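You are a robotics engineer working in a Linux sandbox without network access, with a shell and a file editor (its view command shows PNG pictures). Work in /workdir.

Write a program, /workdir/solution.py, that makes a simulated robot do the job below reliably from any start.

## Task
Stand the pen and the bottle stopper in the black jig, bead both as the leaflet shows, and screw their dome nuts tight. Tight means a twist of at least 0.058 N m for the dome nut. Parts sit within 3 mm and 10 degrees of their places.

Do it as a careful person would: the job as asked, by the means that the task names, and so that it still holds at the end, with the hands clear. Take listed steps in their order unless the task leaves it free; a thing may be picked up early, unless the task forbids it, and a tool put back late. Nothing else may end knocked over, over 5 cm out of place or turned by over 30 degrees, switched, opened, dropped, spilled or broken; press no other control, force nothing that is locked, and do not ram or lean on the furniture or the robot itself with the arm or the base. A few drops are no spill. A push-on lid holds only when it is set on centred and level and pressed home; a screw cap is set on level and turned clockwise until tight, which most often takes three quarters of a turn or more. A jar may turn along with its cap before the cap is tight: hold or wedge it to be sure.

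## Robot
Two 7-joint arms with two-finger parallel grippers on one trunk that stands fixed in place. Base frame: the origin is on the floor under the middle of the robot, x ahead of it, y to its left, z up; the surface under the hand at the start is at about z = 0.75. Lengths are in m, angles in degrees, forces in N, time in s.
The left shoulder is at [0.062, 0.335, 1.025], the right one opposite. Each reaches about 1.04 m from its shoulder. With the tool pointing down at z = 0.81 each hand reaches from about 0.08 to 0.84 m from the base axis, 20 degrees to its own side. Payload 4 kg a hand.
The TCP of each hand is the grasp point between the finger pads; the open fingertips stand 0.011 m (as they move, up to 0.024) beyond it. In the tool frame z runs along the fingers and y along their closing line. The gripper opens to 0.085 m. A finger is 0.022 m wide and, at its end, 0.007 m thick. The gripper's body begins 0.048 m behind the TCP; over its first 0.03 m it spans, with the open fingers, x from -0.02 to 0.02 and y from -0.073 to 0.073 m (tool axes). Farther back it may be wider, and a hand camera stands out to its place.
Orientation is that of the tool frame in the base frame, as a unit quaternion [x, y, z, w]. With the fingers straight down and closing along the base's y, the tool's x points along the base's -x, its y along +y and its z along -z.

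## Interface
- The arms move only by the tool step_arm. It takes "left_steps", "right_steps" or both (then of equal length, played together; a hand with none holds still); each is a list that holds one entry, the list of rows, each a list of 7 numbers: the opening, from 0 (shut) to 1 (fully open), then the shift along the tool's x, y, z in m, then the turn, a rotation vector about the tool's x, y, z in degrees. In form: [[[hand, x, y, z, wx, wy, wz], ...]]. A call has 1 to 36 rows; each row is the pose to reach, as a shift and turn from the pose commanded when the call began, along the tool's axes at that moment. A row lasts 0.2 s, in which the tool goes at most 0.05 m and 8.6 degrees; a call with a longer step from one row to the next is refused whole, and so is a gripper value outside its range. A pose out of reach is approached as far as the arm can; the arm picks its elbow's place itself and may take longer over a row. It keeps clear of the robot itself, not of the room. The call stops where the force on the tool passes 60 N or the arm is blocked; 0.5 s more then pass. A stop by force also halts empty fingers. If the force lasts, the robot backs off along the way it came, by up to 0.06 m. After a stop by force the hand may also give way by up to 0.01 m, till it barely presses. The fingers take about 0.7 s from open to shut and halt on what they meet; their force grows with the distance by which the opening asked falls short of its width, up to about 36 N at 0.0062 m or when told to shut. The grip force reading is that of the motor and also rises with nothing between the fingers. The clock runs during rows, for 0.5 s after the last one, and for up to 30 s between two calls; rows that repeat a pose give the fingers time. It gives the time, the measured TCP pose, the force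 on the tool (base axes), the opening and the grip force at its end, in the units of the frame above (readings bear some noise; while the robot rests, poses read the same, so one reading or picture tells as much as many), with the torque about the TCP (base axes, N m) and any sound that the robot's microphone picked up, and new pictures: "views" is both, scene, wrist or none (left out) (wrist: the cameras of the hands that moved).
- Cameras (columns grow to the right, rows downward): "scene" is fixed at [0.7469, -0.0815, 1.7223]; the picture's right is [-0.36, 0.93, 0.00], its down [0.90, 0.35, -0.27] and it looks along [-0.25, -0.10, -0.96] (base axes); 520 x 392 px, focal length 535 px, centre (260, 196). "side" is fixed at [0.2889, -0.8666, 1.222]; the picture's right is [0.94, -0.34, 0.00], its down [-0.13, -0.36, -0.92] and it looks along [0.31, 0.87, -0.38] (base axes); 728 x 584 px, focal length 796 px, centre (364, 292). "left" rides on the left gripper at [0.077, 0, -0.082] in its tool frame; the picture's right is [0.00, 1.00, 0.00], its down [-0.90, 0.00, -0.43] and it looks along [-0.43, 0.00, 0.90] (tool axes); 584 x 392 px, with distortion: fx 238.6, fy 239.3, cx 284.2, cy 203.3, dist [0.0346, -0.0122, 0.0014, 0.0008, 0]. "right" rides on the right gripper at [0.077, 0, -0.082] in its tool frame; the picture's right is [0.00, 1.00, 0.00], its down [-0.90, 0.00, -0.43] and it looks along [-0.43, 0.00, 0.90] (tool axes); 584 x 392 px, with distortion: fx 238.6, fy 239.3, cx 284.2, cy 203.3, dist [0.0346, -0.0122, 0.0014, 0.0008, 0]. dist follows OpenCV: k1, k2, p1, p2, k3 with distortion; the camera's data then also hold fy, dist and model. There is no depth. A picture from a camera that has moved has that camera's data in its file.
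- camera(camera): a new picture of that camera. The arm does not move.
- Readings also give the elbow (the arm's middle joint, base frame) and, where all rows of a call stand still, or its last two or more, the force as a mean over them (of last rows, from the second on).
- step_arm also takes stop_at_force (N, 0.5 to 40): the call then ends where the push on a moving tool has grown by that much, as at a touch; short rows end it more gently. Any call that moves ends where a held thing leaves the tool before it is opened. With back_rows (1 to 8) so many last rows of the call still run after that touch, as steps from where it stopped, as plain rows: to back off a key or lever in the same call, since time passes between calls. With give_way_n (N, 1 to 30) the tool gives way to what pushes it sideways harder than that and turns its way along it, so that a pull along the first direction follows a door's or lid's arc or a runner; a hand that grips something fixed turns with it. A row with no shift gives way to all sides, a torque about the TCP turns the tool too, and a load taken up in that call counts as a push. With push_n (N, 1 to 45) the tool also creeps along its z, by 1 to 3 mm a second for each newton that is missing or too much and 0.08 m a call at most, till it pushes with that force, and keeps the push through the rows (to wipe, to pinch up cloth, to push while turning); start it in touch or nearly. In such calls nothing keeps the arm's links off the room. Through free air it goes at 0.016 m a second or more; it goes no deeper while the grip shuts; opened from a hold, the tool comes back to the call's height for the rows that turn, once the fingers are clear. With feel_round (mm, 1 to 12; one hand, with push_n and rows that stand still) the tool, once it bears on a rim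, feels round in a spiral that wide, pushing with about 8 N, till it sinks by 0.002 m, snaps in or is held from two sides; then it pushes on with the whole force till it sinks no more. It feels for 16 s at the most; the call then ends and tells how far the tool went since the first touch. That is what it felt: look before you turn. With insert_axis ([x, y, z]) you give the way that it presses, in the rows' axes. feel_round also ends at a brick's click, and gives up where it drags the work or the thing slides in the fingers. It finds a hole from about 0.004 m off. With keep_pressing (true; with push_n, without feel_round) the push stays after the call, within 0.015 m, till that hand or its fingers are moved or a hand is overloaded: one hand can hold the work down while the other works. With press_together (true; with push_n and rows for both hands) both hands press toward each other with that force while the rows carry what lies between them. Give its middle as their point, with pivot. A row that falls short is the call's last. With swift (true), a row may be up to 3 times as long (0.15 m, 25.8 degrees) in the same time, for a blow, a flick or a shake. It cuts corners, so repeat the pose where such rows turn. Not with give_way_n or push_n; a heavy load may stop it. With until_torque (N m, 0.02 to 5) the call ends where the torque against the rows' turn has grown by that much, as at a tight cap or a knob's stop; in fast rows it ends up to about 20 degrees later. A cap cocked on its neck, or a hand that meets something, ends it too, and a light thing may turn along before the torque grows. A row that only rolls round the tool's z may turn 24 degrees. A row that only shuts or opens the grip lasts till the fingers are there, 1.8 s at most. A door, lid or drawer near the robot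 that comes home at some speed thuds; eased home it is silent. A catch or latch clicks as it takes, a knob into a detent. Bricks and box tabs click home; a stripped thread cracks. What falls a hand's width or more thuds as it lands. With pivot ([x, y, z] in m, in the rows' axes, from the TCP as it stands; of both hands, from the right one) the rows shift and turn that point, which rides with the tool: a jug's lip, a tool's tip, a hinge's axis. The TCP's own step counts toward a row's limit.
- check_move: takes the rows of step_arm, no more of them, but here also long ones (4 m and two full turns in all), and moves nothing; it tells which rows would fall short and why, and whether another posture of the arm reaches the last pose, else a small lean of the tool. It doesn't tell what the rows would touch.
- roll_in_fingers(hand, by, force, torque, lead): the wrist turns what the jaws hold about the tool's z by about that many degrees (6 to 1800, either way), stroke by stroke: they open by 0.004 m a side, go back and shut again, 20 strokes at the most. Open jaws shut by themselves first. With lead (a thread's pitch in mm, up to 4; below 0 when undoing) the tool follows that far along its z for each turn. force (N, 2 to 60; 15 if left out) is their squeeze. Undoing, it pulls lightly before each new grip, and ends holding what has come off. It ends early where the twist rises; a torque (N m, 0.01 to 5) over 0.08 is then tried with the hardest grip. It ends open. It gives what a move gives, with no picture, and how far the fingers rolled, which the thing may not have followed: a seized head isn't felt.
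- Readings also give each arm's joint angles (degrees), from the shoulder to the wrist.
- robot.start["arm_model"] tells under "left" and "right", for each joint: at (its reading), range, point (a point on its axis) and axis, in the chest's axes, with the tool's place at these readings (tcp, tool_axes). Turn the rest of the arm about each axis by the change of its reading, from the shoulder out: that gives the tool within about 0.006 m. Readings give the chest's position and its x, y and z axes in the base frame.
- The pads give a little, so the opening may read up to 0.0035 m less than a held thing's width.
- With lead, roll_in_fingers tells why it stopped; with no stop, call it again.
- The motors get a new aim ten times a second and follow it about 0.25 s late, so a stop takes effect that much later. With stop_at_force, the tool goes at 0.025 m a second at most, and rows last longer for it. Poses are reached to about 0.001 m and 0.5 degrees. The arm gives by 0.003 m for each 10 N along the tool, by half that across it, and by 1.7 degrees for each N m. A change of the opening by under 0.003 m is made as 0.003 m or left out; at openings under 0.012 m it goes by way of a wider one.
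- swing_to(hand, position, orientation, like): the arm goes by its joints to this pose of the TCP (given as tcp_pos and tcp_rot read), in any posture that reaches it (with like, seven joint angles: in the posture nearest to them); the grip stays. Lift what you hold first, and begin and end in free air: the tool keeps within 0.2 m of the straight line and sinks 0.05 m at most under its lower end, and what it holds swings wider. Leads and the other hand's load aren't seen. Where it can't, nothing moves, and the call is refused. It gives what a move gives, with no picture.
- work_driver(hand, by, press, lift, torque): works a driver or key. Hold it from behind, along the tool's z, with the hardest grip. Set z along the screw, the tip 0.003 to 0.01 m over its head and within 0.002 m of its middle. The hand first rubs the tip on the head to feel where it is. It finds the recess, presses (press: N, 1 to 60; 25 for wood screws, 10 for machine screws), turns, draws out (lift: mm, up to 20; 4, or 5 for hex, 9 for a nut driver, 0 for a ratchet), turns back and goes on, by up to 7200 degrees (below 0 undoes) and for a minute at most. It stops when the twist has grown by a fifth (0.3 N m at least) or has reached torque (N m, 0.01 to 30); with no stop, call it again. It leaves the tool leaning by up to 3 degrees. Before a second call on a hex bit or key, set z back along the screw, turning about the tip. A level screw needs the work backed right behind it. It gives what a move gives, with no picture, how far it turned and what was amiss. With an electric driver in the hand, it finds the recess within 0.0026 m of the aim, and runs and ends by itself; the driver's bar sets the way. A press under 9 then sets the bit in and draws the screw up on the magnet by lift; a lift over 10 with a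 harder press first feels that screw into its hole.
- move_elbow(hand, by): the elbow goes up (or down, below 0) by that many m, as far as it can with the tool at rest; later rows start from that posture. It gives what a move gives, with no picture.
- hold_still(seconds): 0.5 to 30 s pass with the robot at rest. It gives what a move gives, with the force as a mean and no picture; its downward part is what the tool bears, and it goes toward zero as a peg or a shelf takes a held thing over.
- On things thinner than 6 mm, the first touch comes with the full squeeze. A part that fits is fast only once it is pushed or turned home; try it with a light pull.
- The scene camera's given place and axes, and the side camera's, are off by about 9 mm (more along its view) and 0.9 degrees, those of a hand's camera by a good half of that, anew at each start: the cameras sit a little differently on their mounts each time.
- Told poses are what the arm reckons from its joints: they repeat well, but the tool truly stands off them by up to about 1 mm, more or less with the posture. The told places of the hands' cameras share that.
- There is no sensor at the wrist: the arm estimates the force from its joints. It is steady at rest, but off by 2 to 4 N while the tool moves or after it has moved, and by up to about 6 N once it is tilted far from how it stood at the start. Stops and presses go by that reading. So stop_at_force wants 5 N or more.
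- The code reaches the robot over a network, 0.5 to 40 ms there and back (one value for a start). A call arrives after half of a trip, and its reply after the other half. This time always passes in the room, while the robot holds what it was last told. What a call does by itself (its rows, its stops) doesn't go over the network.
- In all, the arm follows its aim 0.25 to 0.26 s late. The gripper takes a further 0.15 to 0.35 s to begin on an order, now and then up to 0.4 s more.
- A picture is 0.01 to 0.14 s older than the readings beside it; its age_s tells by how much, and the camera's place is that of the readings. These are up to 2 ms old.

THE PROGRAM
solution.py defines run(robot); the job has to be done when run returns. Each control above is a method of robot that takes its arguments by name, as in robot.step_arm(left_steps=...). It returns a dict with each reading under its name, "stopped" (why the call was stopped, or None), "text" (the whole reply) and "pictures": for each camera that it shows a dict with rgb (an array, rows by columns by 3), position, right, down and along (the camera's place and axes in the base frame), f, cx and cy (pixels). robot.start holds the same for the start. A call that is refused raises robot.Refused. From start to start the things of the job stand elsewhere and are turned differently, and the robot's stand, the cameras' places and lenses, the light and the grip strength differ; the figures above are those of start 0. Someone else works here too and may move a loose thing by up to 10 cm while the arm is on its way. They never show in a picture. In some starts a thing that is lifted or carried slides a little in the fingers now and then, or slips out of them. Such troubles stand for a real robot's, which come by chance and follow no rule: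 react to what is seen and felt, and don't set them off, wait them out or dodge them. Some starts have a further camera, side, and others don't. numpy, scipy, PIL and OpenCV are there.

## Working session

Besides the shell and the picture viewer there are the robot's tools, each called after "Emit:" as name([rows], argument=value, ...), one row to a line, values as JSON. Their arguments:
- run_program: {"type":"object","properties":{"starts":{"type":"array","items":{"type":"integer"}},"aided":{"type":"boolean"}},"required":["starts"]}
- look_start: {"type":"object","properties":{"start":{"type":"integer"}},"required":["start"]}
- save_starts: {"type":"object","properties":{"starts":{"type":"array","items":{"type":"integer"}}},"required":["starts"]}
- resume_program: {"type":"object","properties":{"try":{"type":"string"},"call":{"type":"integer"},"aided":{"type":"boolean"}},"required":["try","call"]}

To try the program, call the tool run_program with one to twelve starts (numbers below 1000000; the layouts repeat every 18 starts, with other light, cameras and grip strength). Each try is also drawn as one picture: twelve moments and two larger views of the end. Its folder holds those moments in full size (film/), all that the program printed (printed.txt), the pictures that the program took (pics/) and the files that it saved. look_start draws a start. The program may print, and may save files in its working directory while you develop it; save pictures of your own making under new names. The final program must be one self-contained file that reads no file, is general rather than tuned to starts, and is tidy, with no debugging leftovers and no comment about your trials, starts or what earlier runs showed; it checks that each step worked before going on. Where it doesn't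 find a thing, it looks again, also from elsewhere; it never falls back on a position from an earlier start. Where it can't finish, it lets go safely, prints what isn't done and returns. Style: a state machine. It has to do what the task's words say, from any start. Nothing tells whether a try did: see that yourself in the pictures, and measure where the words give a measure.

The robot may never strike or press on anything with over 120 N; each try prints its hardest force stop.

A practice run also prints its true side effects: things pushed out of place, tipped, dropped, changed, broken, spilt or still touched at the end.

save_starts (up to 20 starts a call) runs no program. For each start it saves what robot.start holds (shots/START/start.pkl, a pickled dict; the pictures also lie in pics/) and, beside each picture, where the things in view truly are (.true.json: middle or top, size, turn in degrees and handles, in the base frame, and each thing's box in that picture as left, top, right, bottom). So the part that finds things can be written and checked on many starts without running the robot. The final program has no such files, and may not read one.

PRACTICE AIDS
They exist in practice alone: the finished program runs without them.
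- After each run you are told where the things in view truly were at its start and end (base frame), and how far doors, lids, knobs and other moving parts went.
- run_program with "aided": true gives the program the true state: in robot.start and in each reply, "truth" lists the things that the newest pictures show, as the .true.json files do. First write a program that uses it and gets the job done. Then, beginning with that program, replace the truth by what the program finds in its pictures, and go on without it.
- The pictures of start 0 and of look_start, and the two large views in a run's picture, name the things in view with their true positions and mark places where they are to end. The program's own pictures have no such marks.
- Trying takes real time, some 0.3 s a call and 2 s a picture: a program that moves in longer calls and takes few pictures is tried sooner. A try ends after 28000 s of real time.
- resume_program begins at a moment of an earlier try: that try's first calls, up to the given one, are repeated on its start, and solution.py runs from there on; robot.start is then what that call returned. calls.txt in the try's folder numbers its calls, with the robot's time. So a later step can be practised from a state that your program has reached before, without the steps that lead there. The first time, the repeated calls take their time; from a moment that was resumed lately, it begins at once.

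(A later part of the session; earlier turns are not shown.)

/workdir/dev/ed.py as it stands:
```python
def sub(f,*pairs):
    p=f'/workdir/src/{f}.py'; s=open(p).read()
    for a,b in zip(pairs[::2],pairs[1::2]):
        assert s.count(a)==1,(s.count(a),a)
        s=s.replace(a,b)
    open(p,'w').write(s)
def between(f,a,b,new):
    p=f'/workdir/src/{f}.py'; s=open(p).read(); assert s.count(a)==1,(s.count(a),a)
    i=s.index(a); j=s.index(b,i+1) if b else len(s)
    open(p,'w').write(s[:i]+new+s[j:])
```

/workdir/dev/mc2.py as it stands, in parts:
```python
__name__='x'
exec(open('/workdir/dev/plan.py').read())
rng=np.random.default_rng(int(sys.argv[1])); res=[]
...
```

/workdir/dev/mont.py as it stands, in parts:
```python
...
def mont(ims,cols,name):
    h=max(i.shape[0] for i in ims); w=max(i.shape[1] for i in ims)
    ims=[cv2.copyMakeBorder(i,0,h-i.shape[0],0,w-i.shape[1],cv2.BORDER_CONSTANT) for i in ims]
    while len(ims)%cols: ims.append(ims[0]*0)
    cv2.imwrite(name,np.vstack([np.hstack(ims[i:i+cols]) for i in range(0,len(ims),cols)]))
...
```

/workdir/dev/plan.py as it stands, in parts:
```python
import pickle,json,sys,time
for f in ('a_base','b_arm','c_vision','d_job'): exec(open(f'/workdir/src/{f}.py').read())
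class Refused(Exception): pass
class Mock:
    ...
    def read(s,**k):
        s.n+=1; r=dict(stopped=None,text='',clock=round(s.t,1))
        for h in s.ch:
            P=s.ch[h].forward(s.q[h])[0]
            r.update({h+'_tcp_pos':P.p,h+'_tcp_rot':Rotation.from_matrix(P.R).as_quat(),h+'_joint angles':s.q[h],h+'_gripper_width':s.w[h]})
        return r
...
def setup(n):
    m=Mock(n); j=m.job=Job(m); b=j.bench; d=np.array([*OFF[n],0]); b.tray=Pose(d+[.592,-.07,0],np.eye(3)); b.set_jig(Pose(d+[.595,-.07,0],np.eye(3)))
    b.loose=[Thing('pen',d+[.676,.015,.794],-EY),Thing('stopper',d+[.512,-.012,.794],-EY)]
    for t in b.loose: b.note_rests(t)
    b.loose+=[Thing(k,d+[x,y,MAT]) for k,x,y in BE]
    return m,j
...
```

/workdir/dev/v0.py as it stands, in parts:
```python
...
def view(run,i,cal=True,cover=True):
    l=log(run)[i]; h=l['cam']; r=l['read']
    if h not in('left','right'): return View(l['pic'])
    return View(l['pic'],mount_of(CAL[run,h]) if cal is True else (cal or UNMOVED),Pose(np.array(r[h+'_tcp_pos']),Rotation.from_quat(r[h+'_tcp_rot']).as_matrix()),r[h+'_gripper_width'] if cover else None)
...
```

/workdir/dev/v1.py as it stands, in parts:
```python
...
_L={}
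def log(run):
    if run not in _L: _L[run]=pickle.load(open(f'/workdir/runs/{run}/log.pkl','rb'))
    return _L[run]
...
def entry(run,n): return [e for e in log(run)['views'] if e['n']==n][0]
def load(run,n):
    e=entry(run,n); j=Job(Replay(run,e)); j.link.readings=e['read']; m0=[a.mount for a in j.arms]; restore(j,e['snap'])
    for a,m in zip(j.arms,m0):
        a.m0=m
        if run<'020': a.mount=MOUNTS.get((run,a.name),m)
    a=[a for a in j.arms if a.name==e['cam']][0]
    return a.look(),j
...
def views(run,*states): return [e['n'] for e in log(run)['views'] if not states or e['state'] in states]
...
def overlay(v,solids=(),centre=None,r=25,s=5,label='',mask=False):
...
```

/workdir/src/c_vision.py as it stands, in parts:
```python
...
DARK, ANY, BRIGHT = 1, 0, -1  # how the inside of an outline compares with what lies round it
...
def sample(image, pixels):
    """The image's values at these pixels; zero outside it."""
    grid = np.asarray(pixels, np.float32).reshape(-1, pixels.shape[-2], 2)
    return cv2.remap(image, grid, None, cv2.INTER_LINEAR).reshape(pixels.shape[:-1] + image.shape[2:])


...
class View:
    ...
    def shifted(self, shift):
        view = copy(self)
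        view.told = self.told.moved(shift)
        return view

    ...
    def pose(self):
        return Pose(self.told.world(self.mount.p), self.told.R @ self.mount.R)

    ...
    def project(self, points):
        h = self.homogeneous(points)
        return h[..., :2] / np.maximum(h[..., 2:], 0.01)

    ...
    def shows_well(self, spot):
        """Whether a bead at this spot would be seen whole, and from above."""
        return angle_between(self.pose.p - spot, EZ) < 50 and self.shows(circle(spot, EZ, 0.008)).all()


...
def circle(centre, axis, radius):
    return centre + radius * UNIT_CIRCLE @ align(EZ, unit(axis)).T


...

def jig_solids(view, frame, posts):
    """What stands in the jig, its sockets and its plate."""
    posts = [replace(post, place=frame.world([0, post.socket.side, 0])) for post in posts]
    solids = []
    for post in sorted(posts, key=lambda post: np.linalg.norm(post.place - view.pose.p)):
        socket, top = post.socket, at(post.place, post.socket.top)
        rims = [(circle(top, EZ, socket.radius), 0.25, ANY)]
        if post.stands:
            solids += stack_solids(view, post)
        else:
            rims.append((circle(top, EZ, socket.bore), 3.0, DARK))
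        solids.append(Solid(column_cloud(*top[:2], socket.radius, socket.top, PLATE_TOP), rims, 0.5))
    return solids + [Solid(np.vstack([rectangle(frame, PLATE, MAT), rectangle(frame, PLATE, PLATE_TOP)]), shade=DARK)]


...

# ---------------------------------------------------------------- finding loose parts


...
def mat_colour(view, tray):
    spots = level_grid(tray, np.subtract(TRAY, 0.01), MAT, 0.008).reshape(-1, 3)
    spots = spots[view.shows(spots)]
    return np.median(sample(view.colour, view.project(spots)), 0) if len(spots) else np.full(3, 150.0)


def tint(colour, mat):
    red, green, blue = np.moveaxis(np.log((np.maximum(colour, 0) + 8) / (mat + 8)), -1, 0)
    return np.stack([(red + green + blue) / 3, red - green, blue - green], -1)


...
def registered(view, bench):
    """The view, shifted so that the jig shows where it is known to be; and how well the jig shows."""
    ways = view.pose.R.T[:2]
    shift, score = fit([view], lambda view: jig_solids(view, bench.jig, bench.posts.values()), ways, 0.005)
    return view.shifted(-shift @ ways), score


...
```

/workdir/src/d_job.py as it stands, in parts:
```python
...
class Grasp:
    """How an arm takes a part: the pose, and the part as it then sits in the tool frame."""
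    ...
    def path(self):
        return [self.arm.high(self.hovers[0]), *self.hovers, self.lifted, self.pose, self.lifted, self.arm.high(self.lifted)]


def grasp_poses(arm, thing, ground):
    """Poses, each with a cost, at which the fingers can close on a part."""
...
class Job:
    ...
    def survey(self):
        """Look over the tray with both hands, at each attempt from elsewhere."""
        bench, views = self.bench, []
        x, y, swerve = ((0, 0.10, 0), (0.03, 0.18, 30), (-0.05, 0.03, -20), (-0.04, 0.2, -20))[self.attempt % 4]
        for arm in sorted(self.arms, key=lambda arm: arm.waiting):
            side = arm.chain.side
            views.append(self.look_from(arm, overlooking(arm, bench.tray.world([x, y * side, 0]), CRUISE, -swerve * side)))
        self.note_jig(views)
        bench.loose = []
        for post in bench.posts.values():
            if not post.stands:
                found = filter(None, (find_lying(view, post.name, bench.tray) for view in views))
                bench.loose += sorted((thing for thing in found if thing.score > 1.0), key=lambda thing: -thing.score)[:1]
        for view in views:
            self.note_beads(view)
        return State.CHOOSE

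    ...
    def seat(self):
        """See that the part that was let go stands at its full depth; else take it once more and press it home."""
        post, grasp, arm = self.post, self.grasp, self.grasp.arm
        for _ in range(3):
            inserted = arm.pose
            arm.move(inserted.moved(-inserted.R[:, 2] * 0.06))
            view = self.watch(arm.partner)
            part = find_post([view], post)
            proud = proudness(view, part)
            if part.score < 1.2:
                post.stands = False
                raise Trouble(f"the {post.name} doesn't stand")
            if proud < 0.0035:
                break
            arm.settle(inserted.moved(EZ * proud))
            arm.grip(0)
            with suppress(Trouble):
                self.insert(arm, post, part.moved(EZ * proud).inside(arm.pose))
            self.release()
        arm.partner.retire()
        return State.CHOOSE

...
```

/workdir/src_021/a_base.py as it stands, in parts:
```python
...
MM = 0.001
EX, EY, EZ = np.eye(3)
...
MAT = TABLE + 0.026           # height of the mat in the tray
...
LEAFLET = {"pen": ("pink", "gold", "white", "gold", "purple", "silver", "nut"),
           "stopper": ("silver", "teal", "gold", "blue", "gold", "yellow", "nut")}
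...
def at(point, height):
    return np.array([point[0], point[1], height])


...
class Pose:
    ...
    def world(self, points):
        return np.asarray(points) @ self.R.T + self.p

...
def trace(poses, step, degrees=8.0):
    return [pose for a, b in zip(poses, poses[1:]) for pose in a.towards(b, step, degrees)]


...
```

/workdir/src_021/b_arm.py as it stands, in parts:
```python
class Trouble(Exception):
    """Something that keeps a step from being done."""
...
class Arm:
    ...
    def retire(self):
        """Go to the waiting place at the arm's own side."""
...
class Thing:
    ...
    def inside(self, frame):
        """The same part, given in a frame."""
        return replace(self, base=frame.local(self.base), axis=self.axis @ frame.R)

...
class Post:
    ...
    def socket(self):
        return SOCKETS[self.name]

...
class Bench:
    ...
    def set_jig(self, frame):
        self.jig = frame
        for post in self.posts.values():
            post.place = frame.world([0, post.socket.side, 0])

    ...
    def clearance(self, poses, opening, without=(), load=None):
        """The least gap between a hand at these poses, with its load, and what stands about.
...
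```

```bash
cd /workdir && cat > /tmp/a.py <<'E'
exec(open('/workdir/dev/v1.py').read())
ims=[]
for r,i in(('026_start663',0),('026_start663',1),('026_start441',1),('026_start552',0),('026_start108',1),('026_start552',1)):
    n=views(r,'seat')[i]; v,j=load(r,n); w,s=registered(v,j.bench)
    im=overlay(w,[jig_solids(w,j.bench.jig,j.bench.posts.values())],at(j.post.place,0.85),160,2,f'{r} {s:.1f}',mask=True); ims.append(im)
mont(ims,3,'/workdir/v/a.png')
E
python /tmp/a.py | cut -c1-400
```

```text
(no output)
```

View /workdir/v/a.png

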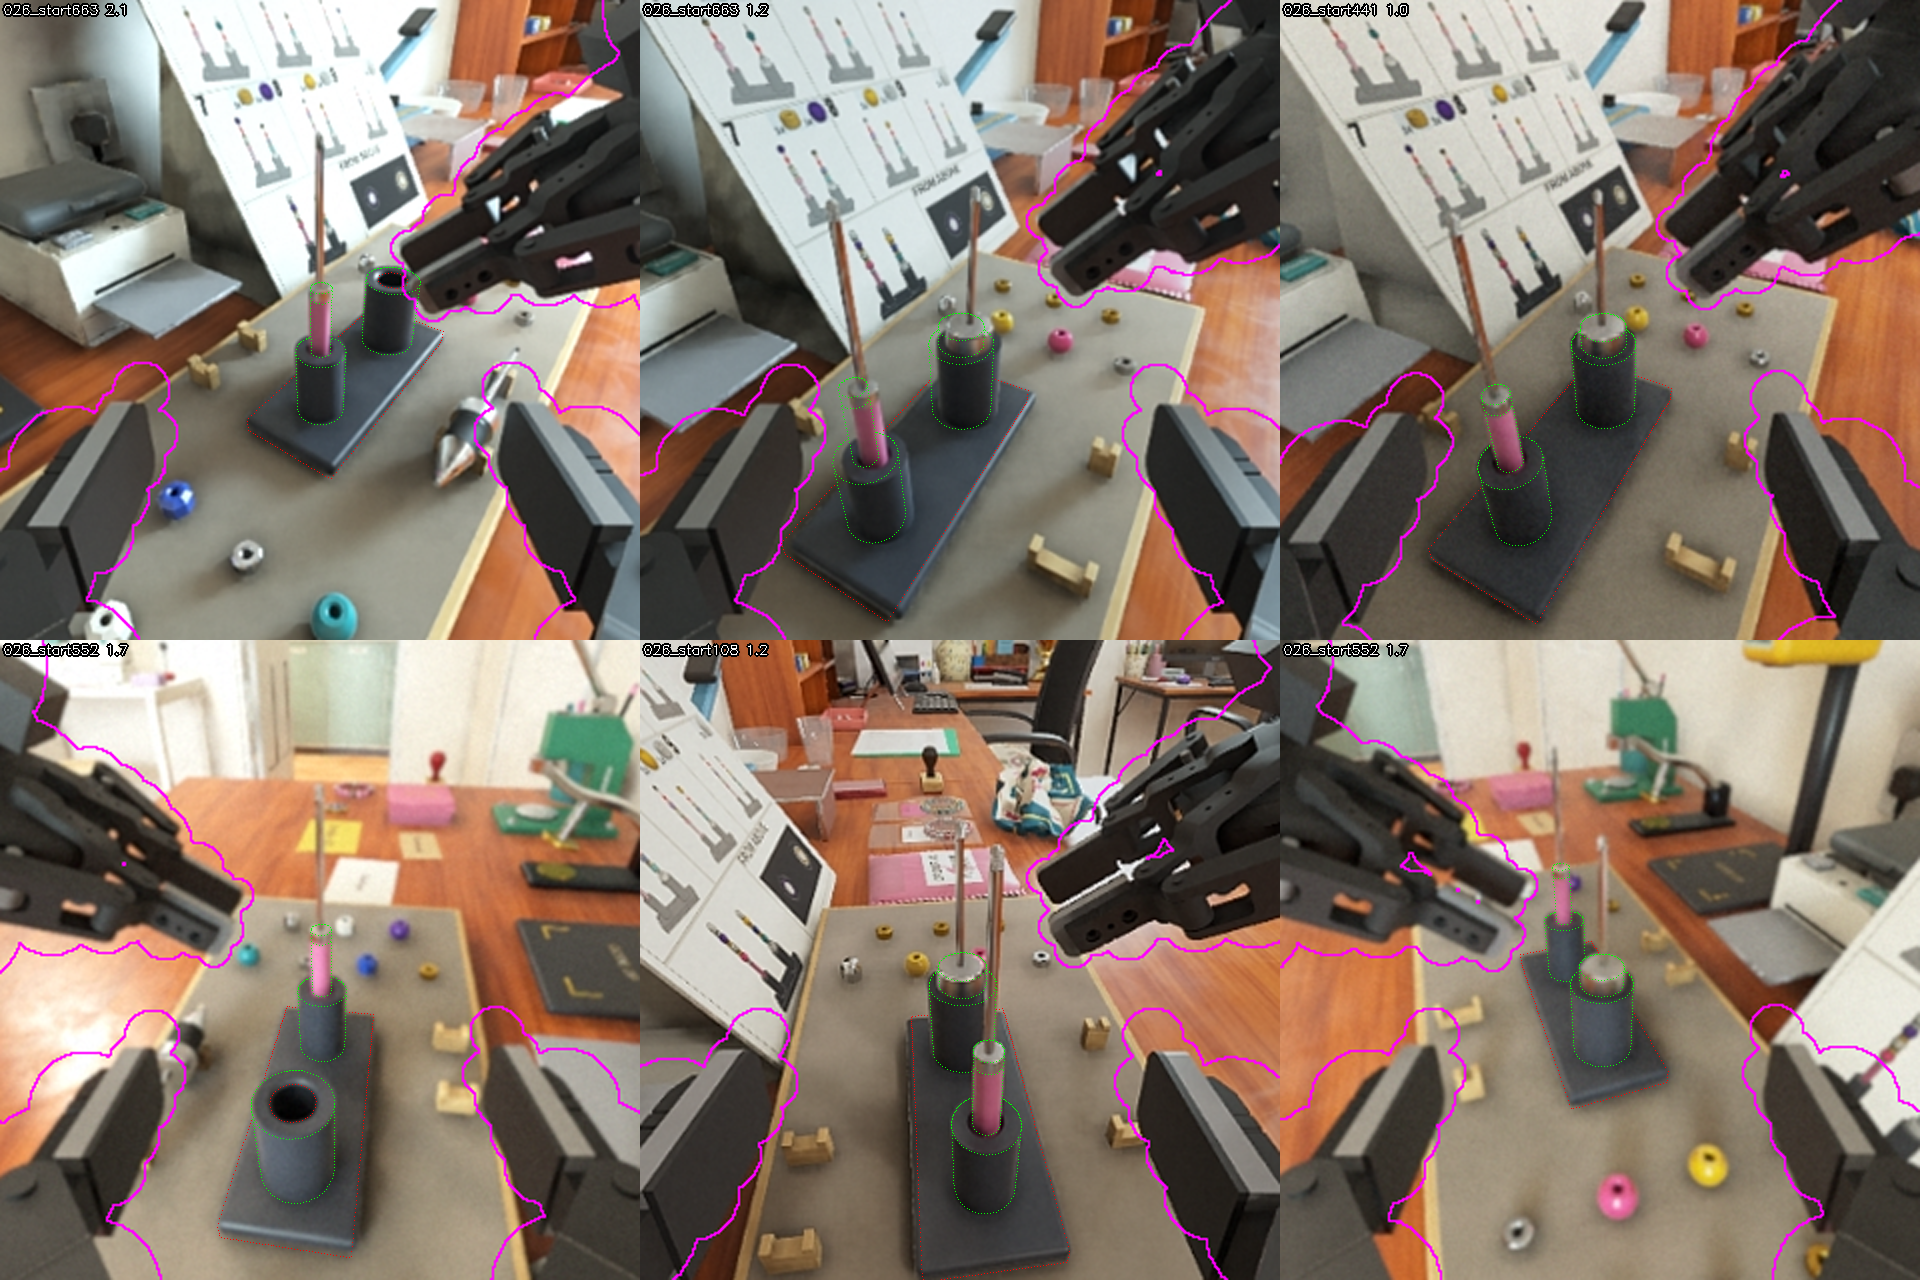

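```bash
cd /workdir && cat > /tmp/a.py <<'E'
exec(open('/workdir/dev/v1.py').read())
import glob,collections
S=collections.defaultdict(list); R=collections.defaultdict(list)
js=jig_solids
def variant(mode):
    def f(view,frame,posts):
        s=js(view,frame,posts)
        if mode==1: s[-1].shade=ANY
        if mode==2: s[-1].weight=0.4
        if mode==3: s[-1].weight=0.5; s[-1].shade=ANY
        return s
    return f
for d in sorted(glob.glob('/workdir/runs/02[16]_start*')):
    r=d.split('/')[-1]
    for n in views(r,'survey','locate')[:14]:
        v,j=load(r,n)
        if j.bench.jig is None:
            j.bench.set_jig(Pose(**[s for _,st,s in log(r)['marks'] if st=='choose'][0]['bench'][1]['jig'][1]))
        mat=mat_colour(v,j.bench.tray)
        for p in j.bench.posts.values():
            top=at(p.place,p.socket.top)
            if v.shows_well(top) and not p.beads:
                c=sample(v.colour,v.project(circle(top,EZ,p.socket.bore/2)))
                S[p.name,p.stands,entry(r,n)['state']].append(float(tint(c.mean(0),mat)[0]))
    prev={}
    for n in views(r,'stand','seat'):
        v,j=load(r,n); e=entry(r,n)
        if e['cam']==j.grasp.arm.name: continue
        for mode in range(4):
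            jig_solids=variant(mode); w,s=registered(v,j.bench); sh=w.told.p-v.told.p
            if e['state']=='seat':
                R[mode,'diff'].append(np.linalg.norm(sh-prev[mode])*1000)
                R[mode,'null'].append(registered(v.shifted(v.pose.R[:,0]*0.016),j.bench)[1])
            R[mode,'score'].append(s); prev[mode]=sh
        jig_solids=js
    _L.clear()
for k in sorted(S): print(k,len(S[k]),np.round(np.percentile(S[k],[0,10,50,90,100]),2))
for k in sorted(R): print(k,len(R[k]),np.round(np.percentile(R[k],[0,10,50,90,100]),2))
E
python /tmp/a.py | cut -c1-400
```

```text
('pen', False, 'locate') 37 [-2.49 -2.39 -2.12 -1.9  -1.66]
('pen', False, 'survey') 36 [-2.21 -2.14 -1.98 -1.45 -1.12]
('pen', True, 'locate') 32 [-0.09 -0.04  0.08  0.25  0.3 ]
('stopper', False, 'locate') 13 [-2.22 -2.21 -2.02 -1.54 -1.43]
('stopper', False, 'survey') 36 [-2.3  -2.11 -1.83 -1.71 -1.59]
('stopper', True, 'locate') 15 [-0.11 -0.05  0.01  0.05  0.09]
(0, 'diff') 32 [0.03 0.11 0.32 0.47 4.77]
(0, 'null') 32 [0.19 0.27 0.56 0.88 1.06]
(0, 'score') 70 [0.98 1.22 1.87 2.59 3.14]
(1, 'diff') 32 [0.04 0.06 0.32 0.54 1.36]
(1, 'null') 32 [0.14 0.21 0.49 0.75 0.98]
(1, 'score') 70 [1.04 1.43 2.01 2.55 3.1 ]
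(2, 'diff') 32 [0.12 0.13 0.33 0.58 0.8 ]
(2, 'null') 32 [0.13 0.17 0.53 0.84 0.93]
(2, 'score') 70 [1.1  1.37 2.09 2.78 3.34]
(3, 'diff') 32 [0.07 0.12 0.33 0.57 1.1 ]
(3, 'null') 32 [0.13 0.16 0.51 0.78 0.89]
(3, 'score') 70 [1.09 1.48 2.08 2.76 3.37]
```

```bash
cd /workdir && cat > /tmp/e.py <<'E'
exec(open('/workdir/dev/ed.py').read())
sub('c_vision','''PLATE_TOP)]), shade=DARK)]''','''PLATE_TOP)]), [], plate, DARK)]''',
'''def jig_solids(view, frame, posts):
    """What stands in the jig, its sockets and its plate."""''','''def jig_solids(view, frame, posts, plate=1.0):
    """What stands in the jig, its sockets and, with that weight, its plate."""''',
'''jig_solids(view, bench.jig, bench.posts.values()), ways, 0.005)''','''jig_solids(view, bench.jig, bench.posts.values(), 0.4), ways, 0.005)''',
'''# ---------------------------------------------------------------- finding loose parts
''','''def socket_filled(view, post, tray):
    """Whether a part fills a socket's mouth, which is otherwise nearly black."""
    mouth = circle(at(post.place, post.socket.top), EZ, post.socket.bore / 2)
    return tint(sample(view.colour, view.project(mouth)).mean(0), mat_colour(view, tray))[0] > -0.65


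# ---------------------------------------------------------------- finding loose parts
''')
sub('d_job','''        for post in bench.posts.values():
            if not post.stands:
''','''        for post in bench.posts.values():
            above = [view for view in views if view.shows_well(at(post.place, post.socket.top))]
            if above and not post.beads:
                post.stands = any(socket_filled(view, post, bench.tray) for view in above)
            if not post.stands:
''','''                post.stands = False
                raise Trouble(f"the {post.name} doesn't stand")''','''                raise Trouble(f"the {post.name} is not seen to stand")''')
E
python /tmp/e.py; cat > /tmp/b.py <<'E'
__name__='x'
exec(open('/workdir/dev/plan.py').read())
def why(n,k,stand,base,keep=lambda t:True,beads=0):
    m,j=setup(n); b=j.bench
    for a in j.arms: a.opening=0.035; a.retire()
    for s in stand: b.posts[s].stands=True; b.loose=[t for t in b.loose if t.kind!=s]
    t=[t for t in b.loose if t.kind==k][0]; b.loose.remove(t); u=replace(t,base=base(t,b)); b.loose.append(u); j.post=b.posts[k if k in LEAFLET else 'pen']
    for arm in j.arms:
        O=[]
        for cost,pose in grasp_poses(arm,u,MAT):
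            g=Grasp(arm,pose,u.inside(pose)); sl=min(map(arm.chain.slack,(pose,g.lifted)))
            O.append((sl,b.clearance(trace(g.path[:-2],0.02),g.opening,[u]),b.clearance([pose],g.opening,[u]),b.clearance([pose],g.opening-0.01,[u])))
        O=np.array(O)*1000; ok=O[:,0]>0
        print(n,k,arm.name,ok.sum(),len(O),O[ok].max(0).round(1) if ok.any() else O[:,0].max())
why(8,'blue',LEAFLET,lambda t,b:b.tray.world([.093,.084,MAT]))
why(8,'gold',LEAFLET,lambda t,b:b.tray.world([.051,-.118,MAT]))
for n,s in((9,(-24,18)),(1,(-34,-50)),(6,(-41,29)),(4,(26,-18)),(9,(26,-70))): why(n,'pen',[],lambda t,b:at(t.base+[s[0]*MM,s[1]*MM,0],MAT+.0055))
for n,s in((3,(35,49)),(8,(27,36)),(8,(32,-7)),(12,(28,-26)),(9,(34,62))): why(n,'stopper',['pen'],lambda t,b:at(t.base+[s[0]*MM,s[1]*MM,0],MAT+.0125))
E
python /tmp/b.py
```

```text
8 blue left 16 22 [111.9  -1.7  -0.5   0.2]
8 blue right 3 22 [ 17.4 -10.5  -8.7  -8.7]
8 gold left 12 22 [66.6  0.8  0.8  1.9]
8 gold right 18 22 [1.43e+02 1.00e-01 1.00e+00 4.00e+00]
9 pen left 0 44 -58.92053552874954
9 pen right 44 44 [199.5  -4.9  -4.9  -2.4]
1 pen left 1 44 [  7.6 -25.6 -25.6 -24.5]
1 pen right 44 44 [195.1  -6.5  -6.5  -2. ]
6 pen left 0 44 -3.993195043938025
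6 pen right 44 44 [146.3  -4.5  -4.5  -1.7]
4 pen left 0 44 -153.38147121354396
4 pen right 33 44 [104.7  -7.9  -7.9  -3.8]
9 pen left 0 44 -158.06383867704065
9 pen right 44 44 [156.   -5.   -5.   -2.4]
3 stopper left 0 44 -25.51541206242547
3 stopper right 44 44 [196.7  -4.7  -4.6  -3.1]
8 stopper left 8 44 [40.9 -8.9 -8.9 -8.7]
8 stopper right 44 44 [183.9  -3.9  -3.9  -3.9]
8 stopper left 1 44 [ 7.8 -7.5 -7.5 -5.6]
8 stopper right 44 44 [190.7  -7.5  -7.5  -5.6]
12 stopper left 36 44 [101.5  -5.3  -5.3  -5.2]
12 stopper right 44 44 [228.4  -5.3  -5.3  -5.2]
9 stopper left 2 44 [ 9.8 -4.9 -1.9  1.7]
9 stopper right 44 44 [228.   -5.4  -1.9   2.7]
```

```bash
cd /workdir && ls && wc -l src/*.py dev/*.py && cat dev/build.sh && cat src/a_base.py
```

```text
__pycache__
dev
pics
runs
shots
solution.py
src
src_021
src_old
start0
v
   289 src/a_base.py
   333 src/b_arm.py
   540 src/c_vision.py
   601 src/d_job.py
     6 dev/calls.py
    27 dev/cam.py
    28 dev/e1.py
    27 dev/e2.py
    49 dev/e3.py
    61 dev/e4.py
    24 dev/e5.py
    26 dev/e6.py
     9 dev/e7.py
    21 dev/e8.py
    22 dev/e9.py
    10 dev/ed.py
    23 dev/exp1.py
     5 dev/exp2.py
   183 dev/job0.py
    26 dev/kin.py
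    12 dev/last.py
    40 dev/lib0.py
    61 dev/lib1.py
    44 dev/lib2.py
    25 dev/mc.py
    22 dev/mc2.py
    54 dev/mock.py
    20 dev/mont.py
    15 dev/moved.py
    64 dev/plan.py
    13 dev/show.py
    12 dev/stat.py
    35 dev/t1.py
    22 dev/t10.py
    32 dev/t11.py
    31 dev/t12.py
     8 dev/t13.py
    13 dev/t14.py
     6 dev/t15.py
     9 dev/t16.py
     7 dev/t17.py
    21 dev/t18.py
     9 dev/t19.py
    13 dev/t2.py
    31 dev/t20.py
    14 dev/t21.py
    15 dev/t22.py
    14 dev/t23.py
     7 dev/t24.py
     7 dev/t25.py
    13 dev/t26.py
     6 dev/t27.py
    11 dev/t3.py
    17 dev/t4.py
    21 dev/t5.py
    12 dev/t6.py
    13 dev/t7.py
    17 dev/t8.py
    14 dev/t9.py
    33 dev/v0.py
    45 dev/v1.py
   102 dev/wrap.py
  3290 total
#!/bin/bash
# build.sh final | dev [extra python lines]
cd /workdir
cat src/a_base.py src/b_arm.py src/c_vision.py src/d_job.py > solution.py
if [ "$1" = dev ]; then cat dev/wrap.py >> solution.py; shift; for l in "$@"; do echo "$l" >> solution.py; done; fi
python -m py_compile solution.py && wc -l solution.py
"""Stand the pen and the bottle stopper in the jig, bead them as the leaflet shows and screw on their dome nuts."""
from collections import Counter
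from contextlib import suppress
from copy import copy
from dataclasses import dataclass, field, replace
from enum import Enum
from functools import cached_property
from itertools import product

import cv2
import numpy as np
from scipy import ndimage
from scipy.optimize import least_squares
from scipy.spatial.transform import Rotation

MM = 0.001
EX, EY, EZ = np.eye(3)

# ---------------------------------------------------------------- the job and the shapes of its things

TABLE = 0.750                 # height of the table top
MAT = TABLE + 0.026           # height of the mat in the tray
TRAY = (0.110, 0.250)         # half the tray's depth and width
PLATE = (0.030, 0.075)        # half the depth and width of the jig's plate
PLATE_TOP = MAT + 0.010
RESTED = MAT + 0.018          # height of the axis of a pen or stopper that lies on its rests
CRUISE = MAT + 0.222          # at this height a hand and its load clear all that stands in the jig

LEAFLET = {"pen": ("pink", "gold", "white", "gold", "purple", "silver", "nut"),
           "stopper": ("silver", "teal", "gold", "blue", "gold", "yellow", "nut")}
TIGHT = 0.075                 # twist asked for at a dome nut, N m
PITCH = 0.7                   # of the rods' thread, mm


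@dataclass(frozen=True)
class Shape:
    """A solid of revolution, made of convex pieces; each is a row of (place along the axis, radius) in mm."""
    pieces: tuple
    bore: float = 0.0         # radius of its hole
    capped: bool = False      # the hole is open at the foot alone

    @property
    def length(self):
        return self.pieces[-1][-1][0] * MM

    @property
    def width(self):
        return 2 * max(r for piece in self.pieces for _, r in piece) * MM


ROUND = Shape((tuple((7.5 + s, np.sqrt(9.4 ** 2 - s * s)) for s in np.linspace(-7.5, 7.5, 11)),), 2.3)
FACETED = Shape((((0, 5.3), (4, 8.3), (10, 8.3), (14, 5.3)),), 2.3)
SPACER = Shape((((0, 6), (1, 6.9), (7, 6.9), (8, 6)),), 2.3)
NUT = Shape((((0, 7.5), (9.5, 7.5), (12, 7), (14.5, 5.5), (16.3, 3.2), (17, 0.5)),), 2.4, True)
PEN = Shape((((0, 1), (14, 5.5)), ((14, 5.5), (79, 5.5)), ((79, 5.5), (85, 5.5)), ((85, 2), (160, 2))))
STOPPER = Shape((((0, 2), (25, 9.5)), ((25, 9.5), (44, 9.5)), ((44, 12.5), (57, 12.5)), ((57, 2), (132, 2))))
SHAPES = {"pink": ROUND, "teal": ROUND, "purple": ROUND, "yellow": ROUND, "white": FACETED, "blue": FACETED,
          "gold": SPACER, "silver": SPACER, "nut": NUT, "pen": PEN, "stopper": STOPPER}
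BEADS = [kind for kind in SHAPES if kind not in LEAFLET]
# The colour of each part against that of the mat: the logarithms of brightness, red over green and blue over green.
TINTS = {"pink": (-0.14, 0.61, 0.39), "teal": (-0.27, -0.84, 0.15), "purple": (-0.23, 0.37, 0.93),
         "yellow": (-0.10, 0.08, -0.95), "white": (0.38, -0.08, 0.10), "blue": (-0.22, -0.38, 0.69),
         "gold": (-0.24, 0.14, -0.70), "silver": (0.05, -0.05, 0.08), "nut": (0.09, -0.03, 0.06),
         "pen": (0.25, 0.30, 0.33), "stopper": (-0.80, -0.05, 0.06)}


@dataclass(frozen=True)
class Socket:
    """How a pen or stopper is taken and how it stands in the jig."""
    side: float       # the socket's place along the plate
    radius: float
    bore: float
    top: float        # height of the socket's rim
    foot: float       # height of the standing part's point
    seat: float       # height at which the first bead rests
    grasp: float      # distance from the point to the foremost edge of the fingers
    bite: float       # how far the fingers reach under the lying part's axis
    rests: tuple      # distances from the point to the rests on which the part lies at first
    squeeze: float    # the opening asked for to hold the standing part against turning


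SOCKETS = {
    "pen": Socket(0.042, 0.014, 0.0056, MAT + 0.054, MAT + 0.010, MAT + 0.095, 0.0365, 0.010, (0.025, 0.073), 0.0),
    "stopper": Socket(-0.042, 0.018, 0.010, MAT + 0.0595, MAT + 0.014, MAT + 0.071, 0.0485, 0.013, (0.036, 0.103), 0.021),
}
HOLD = MAT + 0.074            # height at which a standing part is held against turning

# ---------------------------------------------------------------- geometry


def unit(v):
    v = np.asarray(v, float)
    return v / np.linalg.norm(v)


def flat(v):
    return np.array([v[0], v[1], 0.0])


def at(point, height):
    return np.array([point[0], point[1], height])


def turn(axis, degrees):
    x, y, z = unit(axis)
    cross = np.array([[0, -z, y], [z, 0, -x], [-y, x, 0]])
    angle = np.radians(degrees)
    return np.eye(3) + np.sin(angle) * cross + (1 - np.cos(angle)) * cross @ cross


def rotvec(matrix):
    return Rotation.from_matrix(matrix).as_rotvec(degrees=True)


def bearing(v):
    return np.degrees(np.arctan2(v[1], v[0]))


def angle_between(a, b):
    return np.degrees(np.arccos(np.clip(unit(a) @ unit(b), -1, 1)))


def align(a, b):
    """The least turn that takes direction a to direction b."""
    return turn(np.cross(a, b + np.array([1e-9, 2e-9, 4e-9])), angle_between(a, b))


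def lean(heading, tilt):
    """Tool axes with the fingers down, tilted forward along the heading, and the camera on the far side."""
    return turn(EZ, heading) @ turn(EY, -tilt) @ np.diag([1.0, -1.0, -1.0])


@dataclass(frozen=True)
class Pose:
    p: np.ndarray
    R: np.ndarray

    @staticmethod
    def putting(point, place, R):
        """The pose with these axes that brings a point of the tool frame to a place."""
        return Pose(place - R @ point, R)

    def world(self, points):
        return np.asarray(points) @ self.R.T + self.p

    def local(self, points):
        return (np.asarray(points) - self.p) @ self.R

    def moved(self, shift):
        return Pose(self.p + shift, self.R)

    def raised_to(self, height):
        return Pose(at(self.p, height), self.R)

    def gap_to(self, other):
        """The distance and the angle to another pose."""
        return np.linalg.norm(other.p - self.p), np.linalg.norm(rotvec(self.R.T @ other.R))

    def near(self, other, distance, degrees):
        return np.all(np.less(self.gap_to(other), (distance, degrees)))

    def towards(self, other, step, degrees=8.0):
        """Evenly spaced poses from this one, left out, to the other."""
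        twist = rotvec(self.R.T @ other.R)
        count = int(np.ceil(max(np.linalg.norm(other.p - self.p) / step, np.linalg.norm(twist) / degrees, 1e-6)))
        return [Pose(self.p + (other.p - self.p) * k / count,
                     self.R @ Rotation.from_rotvec(twist * k / count, degrees=True).as_matrix())
                for k in range(1, count + 1)]


def trace(poses, step, degrees=8.0):
    return [pose for a, b in zip(poses, poses[1:]) for pose in a.towards(b, step, degrees)]


# ---------------------------------------------------------------- the arms

STROKE = 0.085                # the gripper's full opening
PAD = 0.011                   # half a finger's width
FINGERTIP = 0.0237            # how far the nearly shut fingers reach beyond the TCP
CORNER = np.array([-PAD, 0, FINGERTIP])  # the lowest edge of the fingers of a hand that leans forward


def hand_balls(opening):
    """Balls (x, y, z, radius) in the tool frame that stand for the hand."""
    w = opening / 2
    half = [(x, w + 0.004, z, 0.005) for x in (-0.007, 0.007) for z in (0.019, 0.008, -0.004, -0.014)]
    half += [(x, w + 0.012, z, 0.009) for x in (-0.006, 0.006) for z in (-0.005, -0.022)]
    half += [(x, y, z, 0.012) for x in (-0.006, 0.006)
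             for y, z in ((w + 0.022, -0.030), (0.044 + w / 2, -0.046), (0.050 + w / 3, -0.060), (0.056, -0.074))]
    half += [(0.011, 0.012 + w / 2, -0.052, 0.010), (-0.011, 0.012 + w / 2, -0.052, 0.010),
             (0, 0.016, -0.092, 0.030), (0.060, 0.025, -0.160, 0.025)]
    middle = [(0, 0, z, 0.044) for z in (-0.12, -0.16, -0.20, -0.25, -0.30)]
    middle += [(0.085, 0, -0.098, 0.027), (0.055, 0, -0.110, 0.015), (-0.050, 0, -0.120, 0.028)]
    return np.array(half + [(x, -y, z, r) for x, y, z, r in half] + middle)


class Chain:
    """Kinematics of one arm."""

    def __init__(self, start, name):
        model = start["arm_model"][name]
        axes, origin = np.array(start["chest axes"], float).T, np.array(start["chest position"], float)
        self.side = 1 if name == "left" else -1
        self.given, self.limits = np.array(model["at"], float), np.array(model["range"], float)
        self.points = np.array(model["point"]) @ axes.T + origin
        self.axes = np.array([unit(axes @ a) for a in model["axis"]])
        self.tool = Pose(axes @ model["tcp"] + origin, axes @ np.array(model["tool_axes"]).T)
        self.upright, points, directions = self.forward(np.zeros(7))
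        self.signs = np.sign(directions.sum(1))
        self.shoulder = points[1]
        self.links = np.diff([points[1, 2], points[3, 2], points[5, 2], self.upright.p[2]])

    def forward(self, joints):
        R, t, points, axes = np.eye(3), np.zeros(3), [], []
        for point, axis, angle in zip(self.points, self.axes, joints - self.given):
            points.append(R @ point + t)
            axes.append(R @ axis)
            M = turn(axis, angle)
            t, R = t + R @ (point - M @ point), R @ M
        return Pose(R @ self.tool.p + t, R @ self.tool.R), np.array(points), np.array(axes)

    def follow(self, pose, joints):
        """The joints with which the arm comes to a nearby pose, or None."""
        for _ in range(12):
            now, points, axes = self.forward(joints)
            error = np.r_[pose.p - now.p, np.radians(rotvec(pose.R @ now.R.T))]
            if np.abs(error).max() < 5e-4:
                return joints
            J = np.vstack([np.cross(axes, now.p - points).T, axes.T])
            joints = joints + np.degrees(J.T @ np.linalg.solve(J @ J.T + 1e-5 * np.eye(6), error))
        return None

    def drawn_in(self, joints, distance):
        """The joints with the wrist, bent as before, so much farther back and up."""
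        for _ in range(4):
            _, points, axes = self.forward(joints)
            J = np.cross(axes[:4], points[5] - points[:4]).T
            way = unit([-np.clip(10 * (points[5, 0] - 0.3), 0, 1.5), 0, 1]) * distance / 4
            joints = joints + np.r_[np.degrees(J.T @ np.linalg.solve(J @ J.T + 1e-3 * np.eye(3), way)), 0, 0, 0]
        return np.clip(joints, self.limits[:, 0] + 3, self.limits[:, 1] - 3)

    def wrist(self, pose):
        return pose.p - self.links[2] * pose.R[:, 2] - self.shoulder

    def slack(self, pose):
        """How far the wrist is from being too far from the shoulder, or too near it or the trunk."""
        wrist = self.wrist(pose)
        distance = np.linalg.norm(wrist)
        return min(self.links[0] + self.links[1] - 0.007 - distance, distance - 0.27, wrist[0] - 0.14)

    def posture(self, pose, swivel, flip):
        """Joints for a pose, with the elbow swivelled outward from upright and the wrist bent one way or the other."""
        if self.slack(pose) < 0:
            return None
        wrist = self.wrist(pose)
        distance, line = np.linalg.norm(wrist), unit(wrist)
        along = (self.links[0] ** 2 - self.links[1] ** 2 + distance ** 2) / (2 * distance)
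        out = turn(line, -self.side * swivel) @ unit(EZ - line * line[2])
        elbow = along * line + np.sqrt(self.links[0] ** 2 - along ** 2) * out
        joints = [bearing(elbow), angle_between(elbow, EZ)]
        M = turn(EZ, joints[0]) @ turn(EY, joints[1])
        forearm = M.T @ (wrist - elbow)
        joints += [bearing(forearm), angle_between(forearm, EZ)]
        W = (M @ turn(EZ, joints[2]) @ turn(EY, joints[3])).T @ pose.R @ self.upright.R.T
        joints += [bearing(flip * W[:, 2]), flip * angle_between(W[:, 2], EZ), bearing(flip * W[2] * [-1, 1, 1])]
        return self.follow(pose, np.array(joints) * self.signs)

    def swivel(self, joints):
        points = self.forward(joints)[1]
        line = unit(points[5] - points[1])
        up, elbow = unit(EZ - line * line[2]), points[3] - points[1]
        return -self.side * np.degrees(np.arctan2(elbow @ np.cross(line, up), elbow @ up))

    def margin(self, joints):
        """Degrees to spare before a joint's end, a straight wrist, or an elbow too far in or down."""
        if joints is None:
            return -np.inf
        ends = np.minimum(joints - self.limits[:, 0], self.limits[:, 1] - joints)
        swivel = self.swivel(joints)
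        return min(ends.min(), abs(joints[5]) - 5, swivel + 5, 85 - swivel)

    def course(self, joints, poses):
        """The joints along straight moves through the poses; None from where the arm can't follow."""
        for pose in trace([self.forward(joints)[0], *poses], 0.04):
            joints = None if joints is None else self.follow(pose, joints)
            yield joints

    def can_follow(self, joints, poses, margin):
        return all(self.margin(q) > margin for q in self.course(joints, poses))
```

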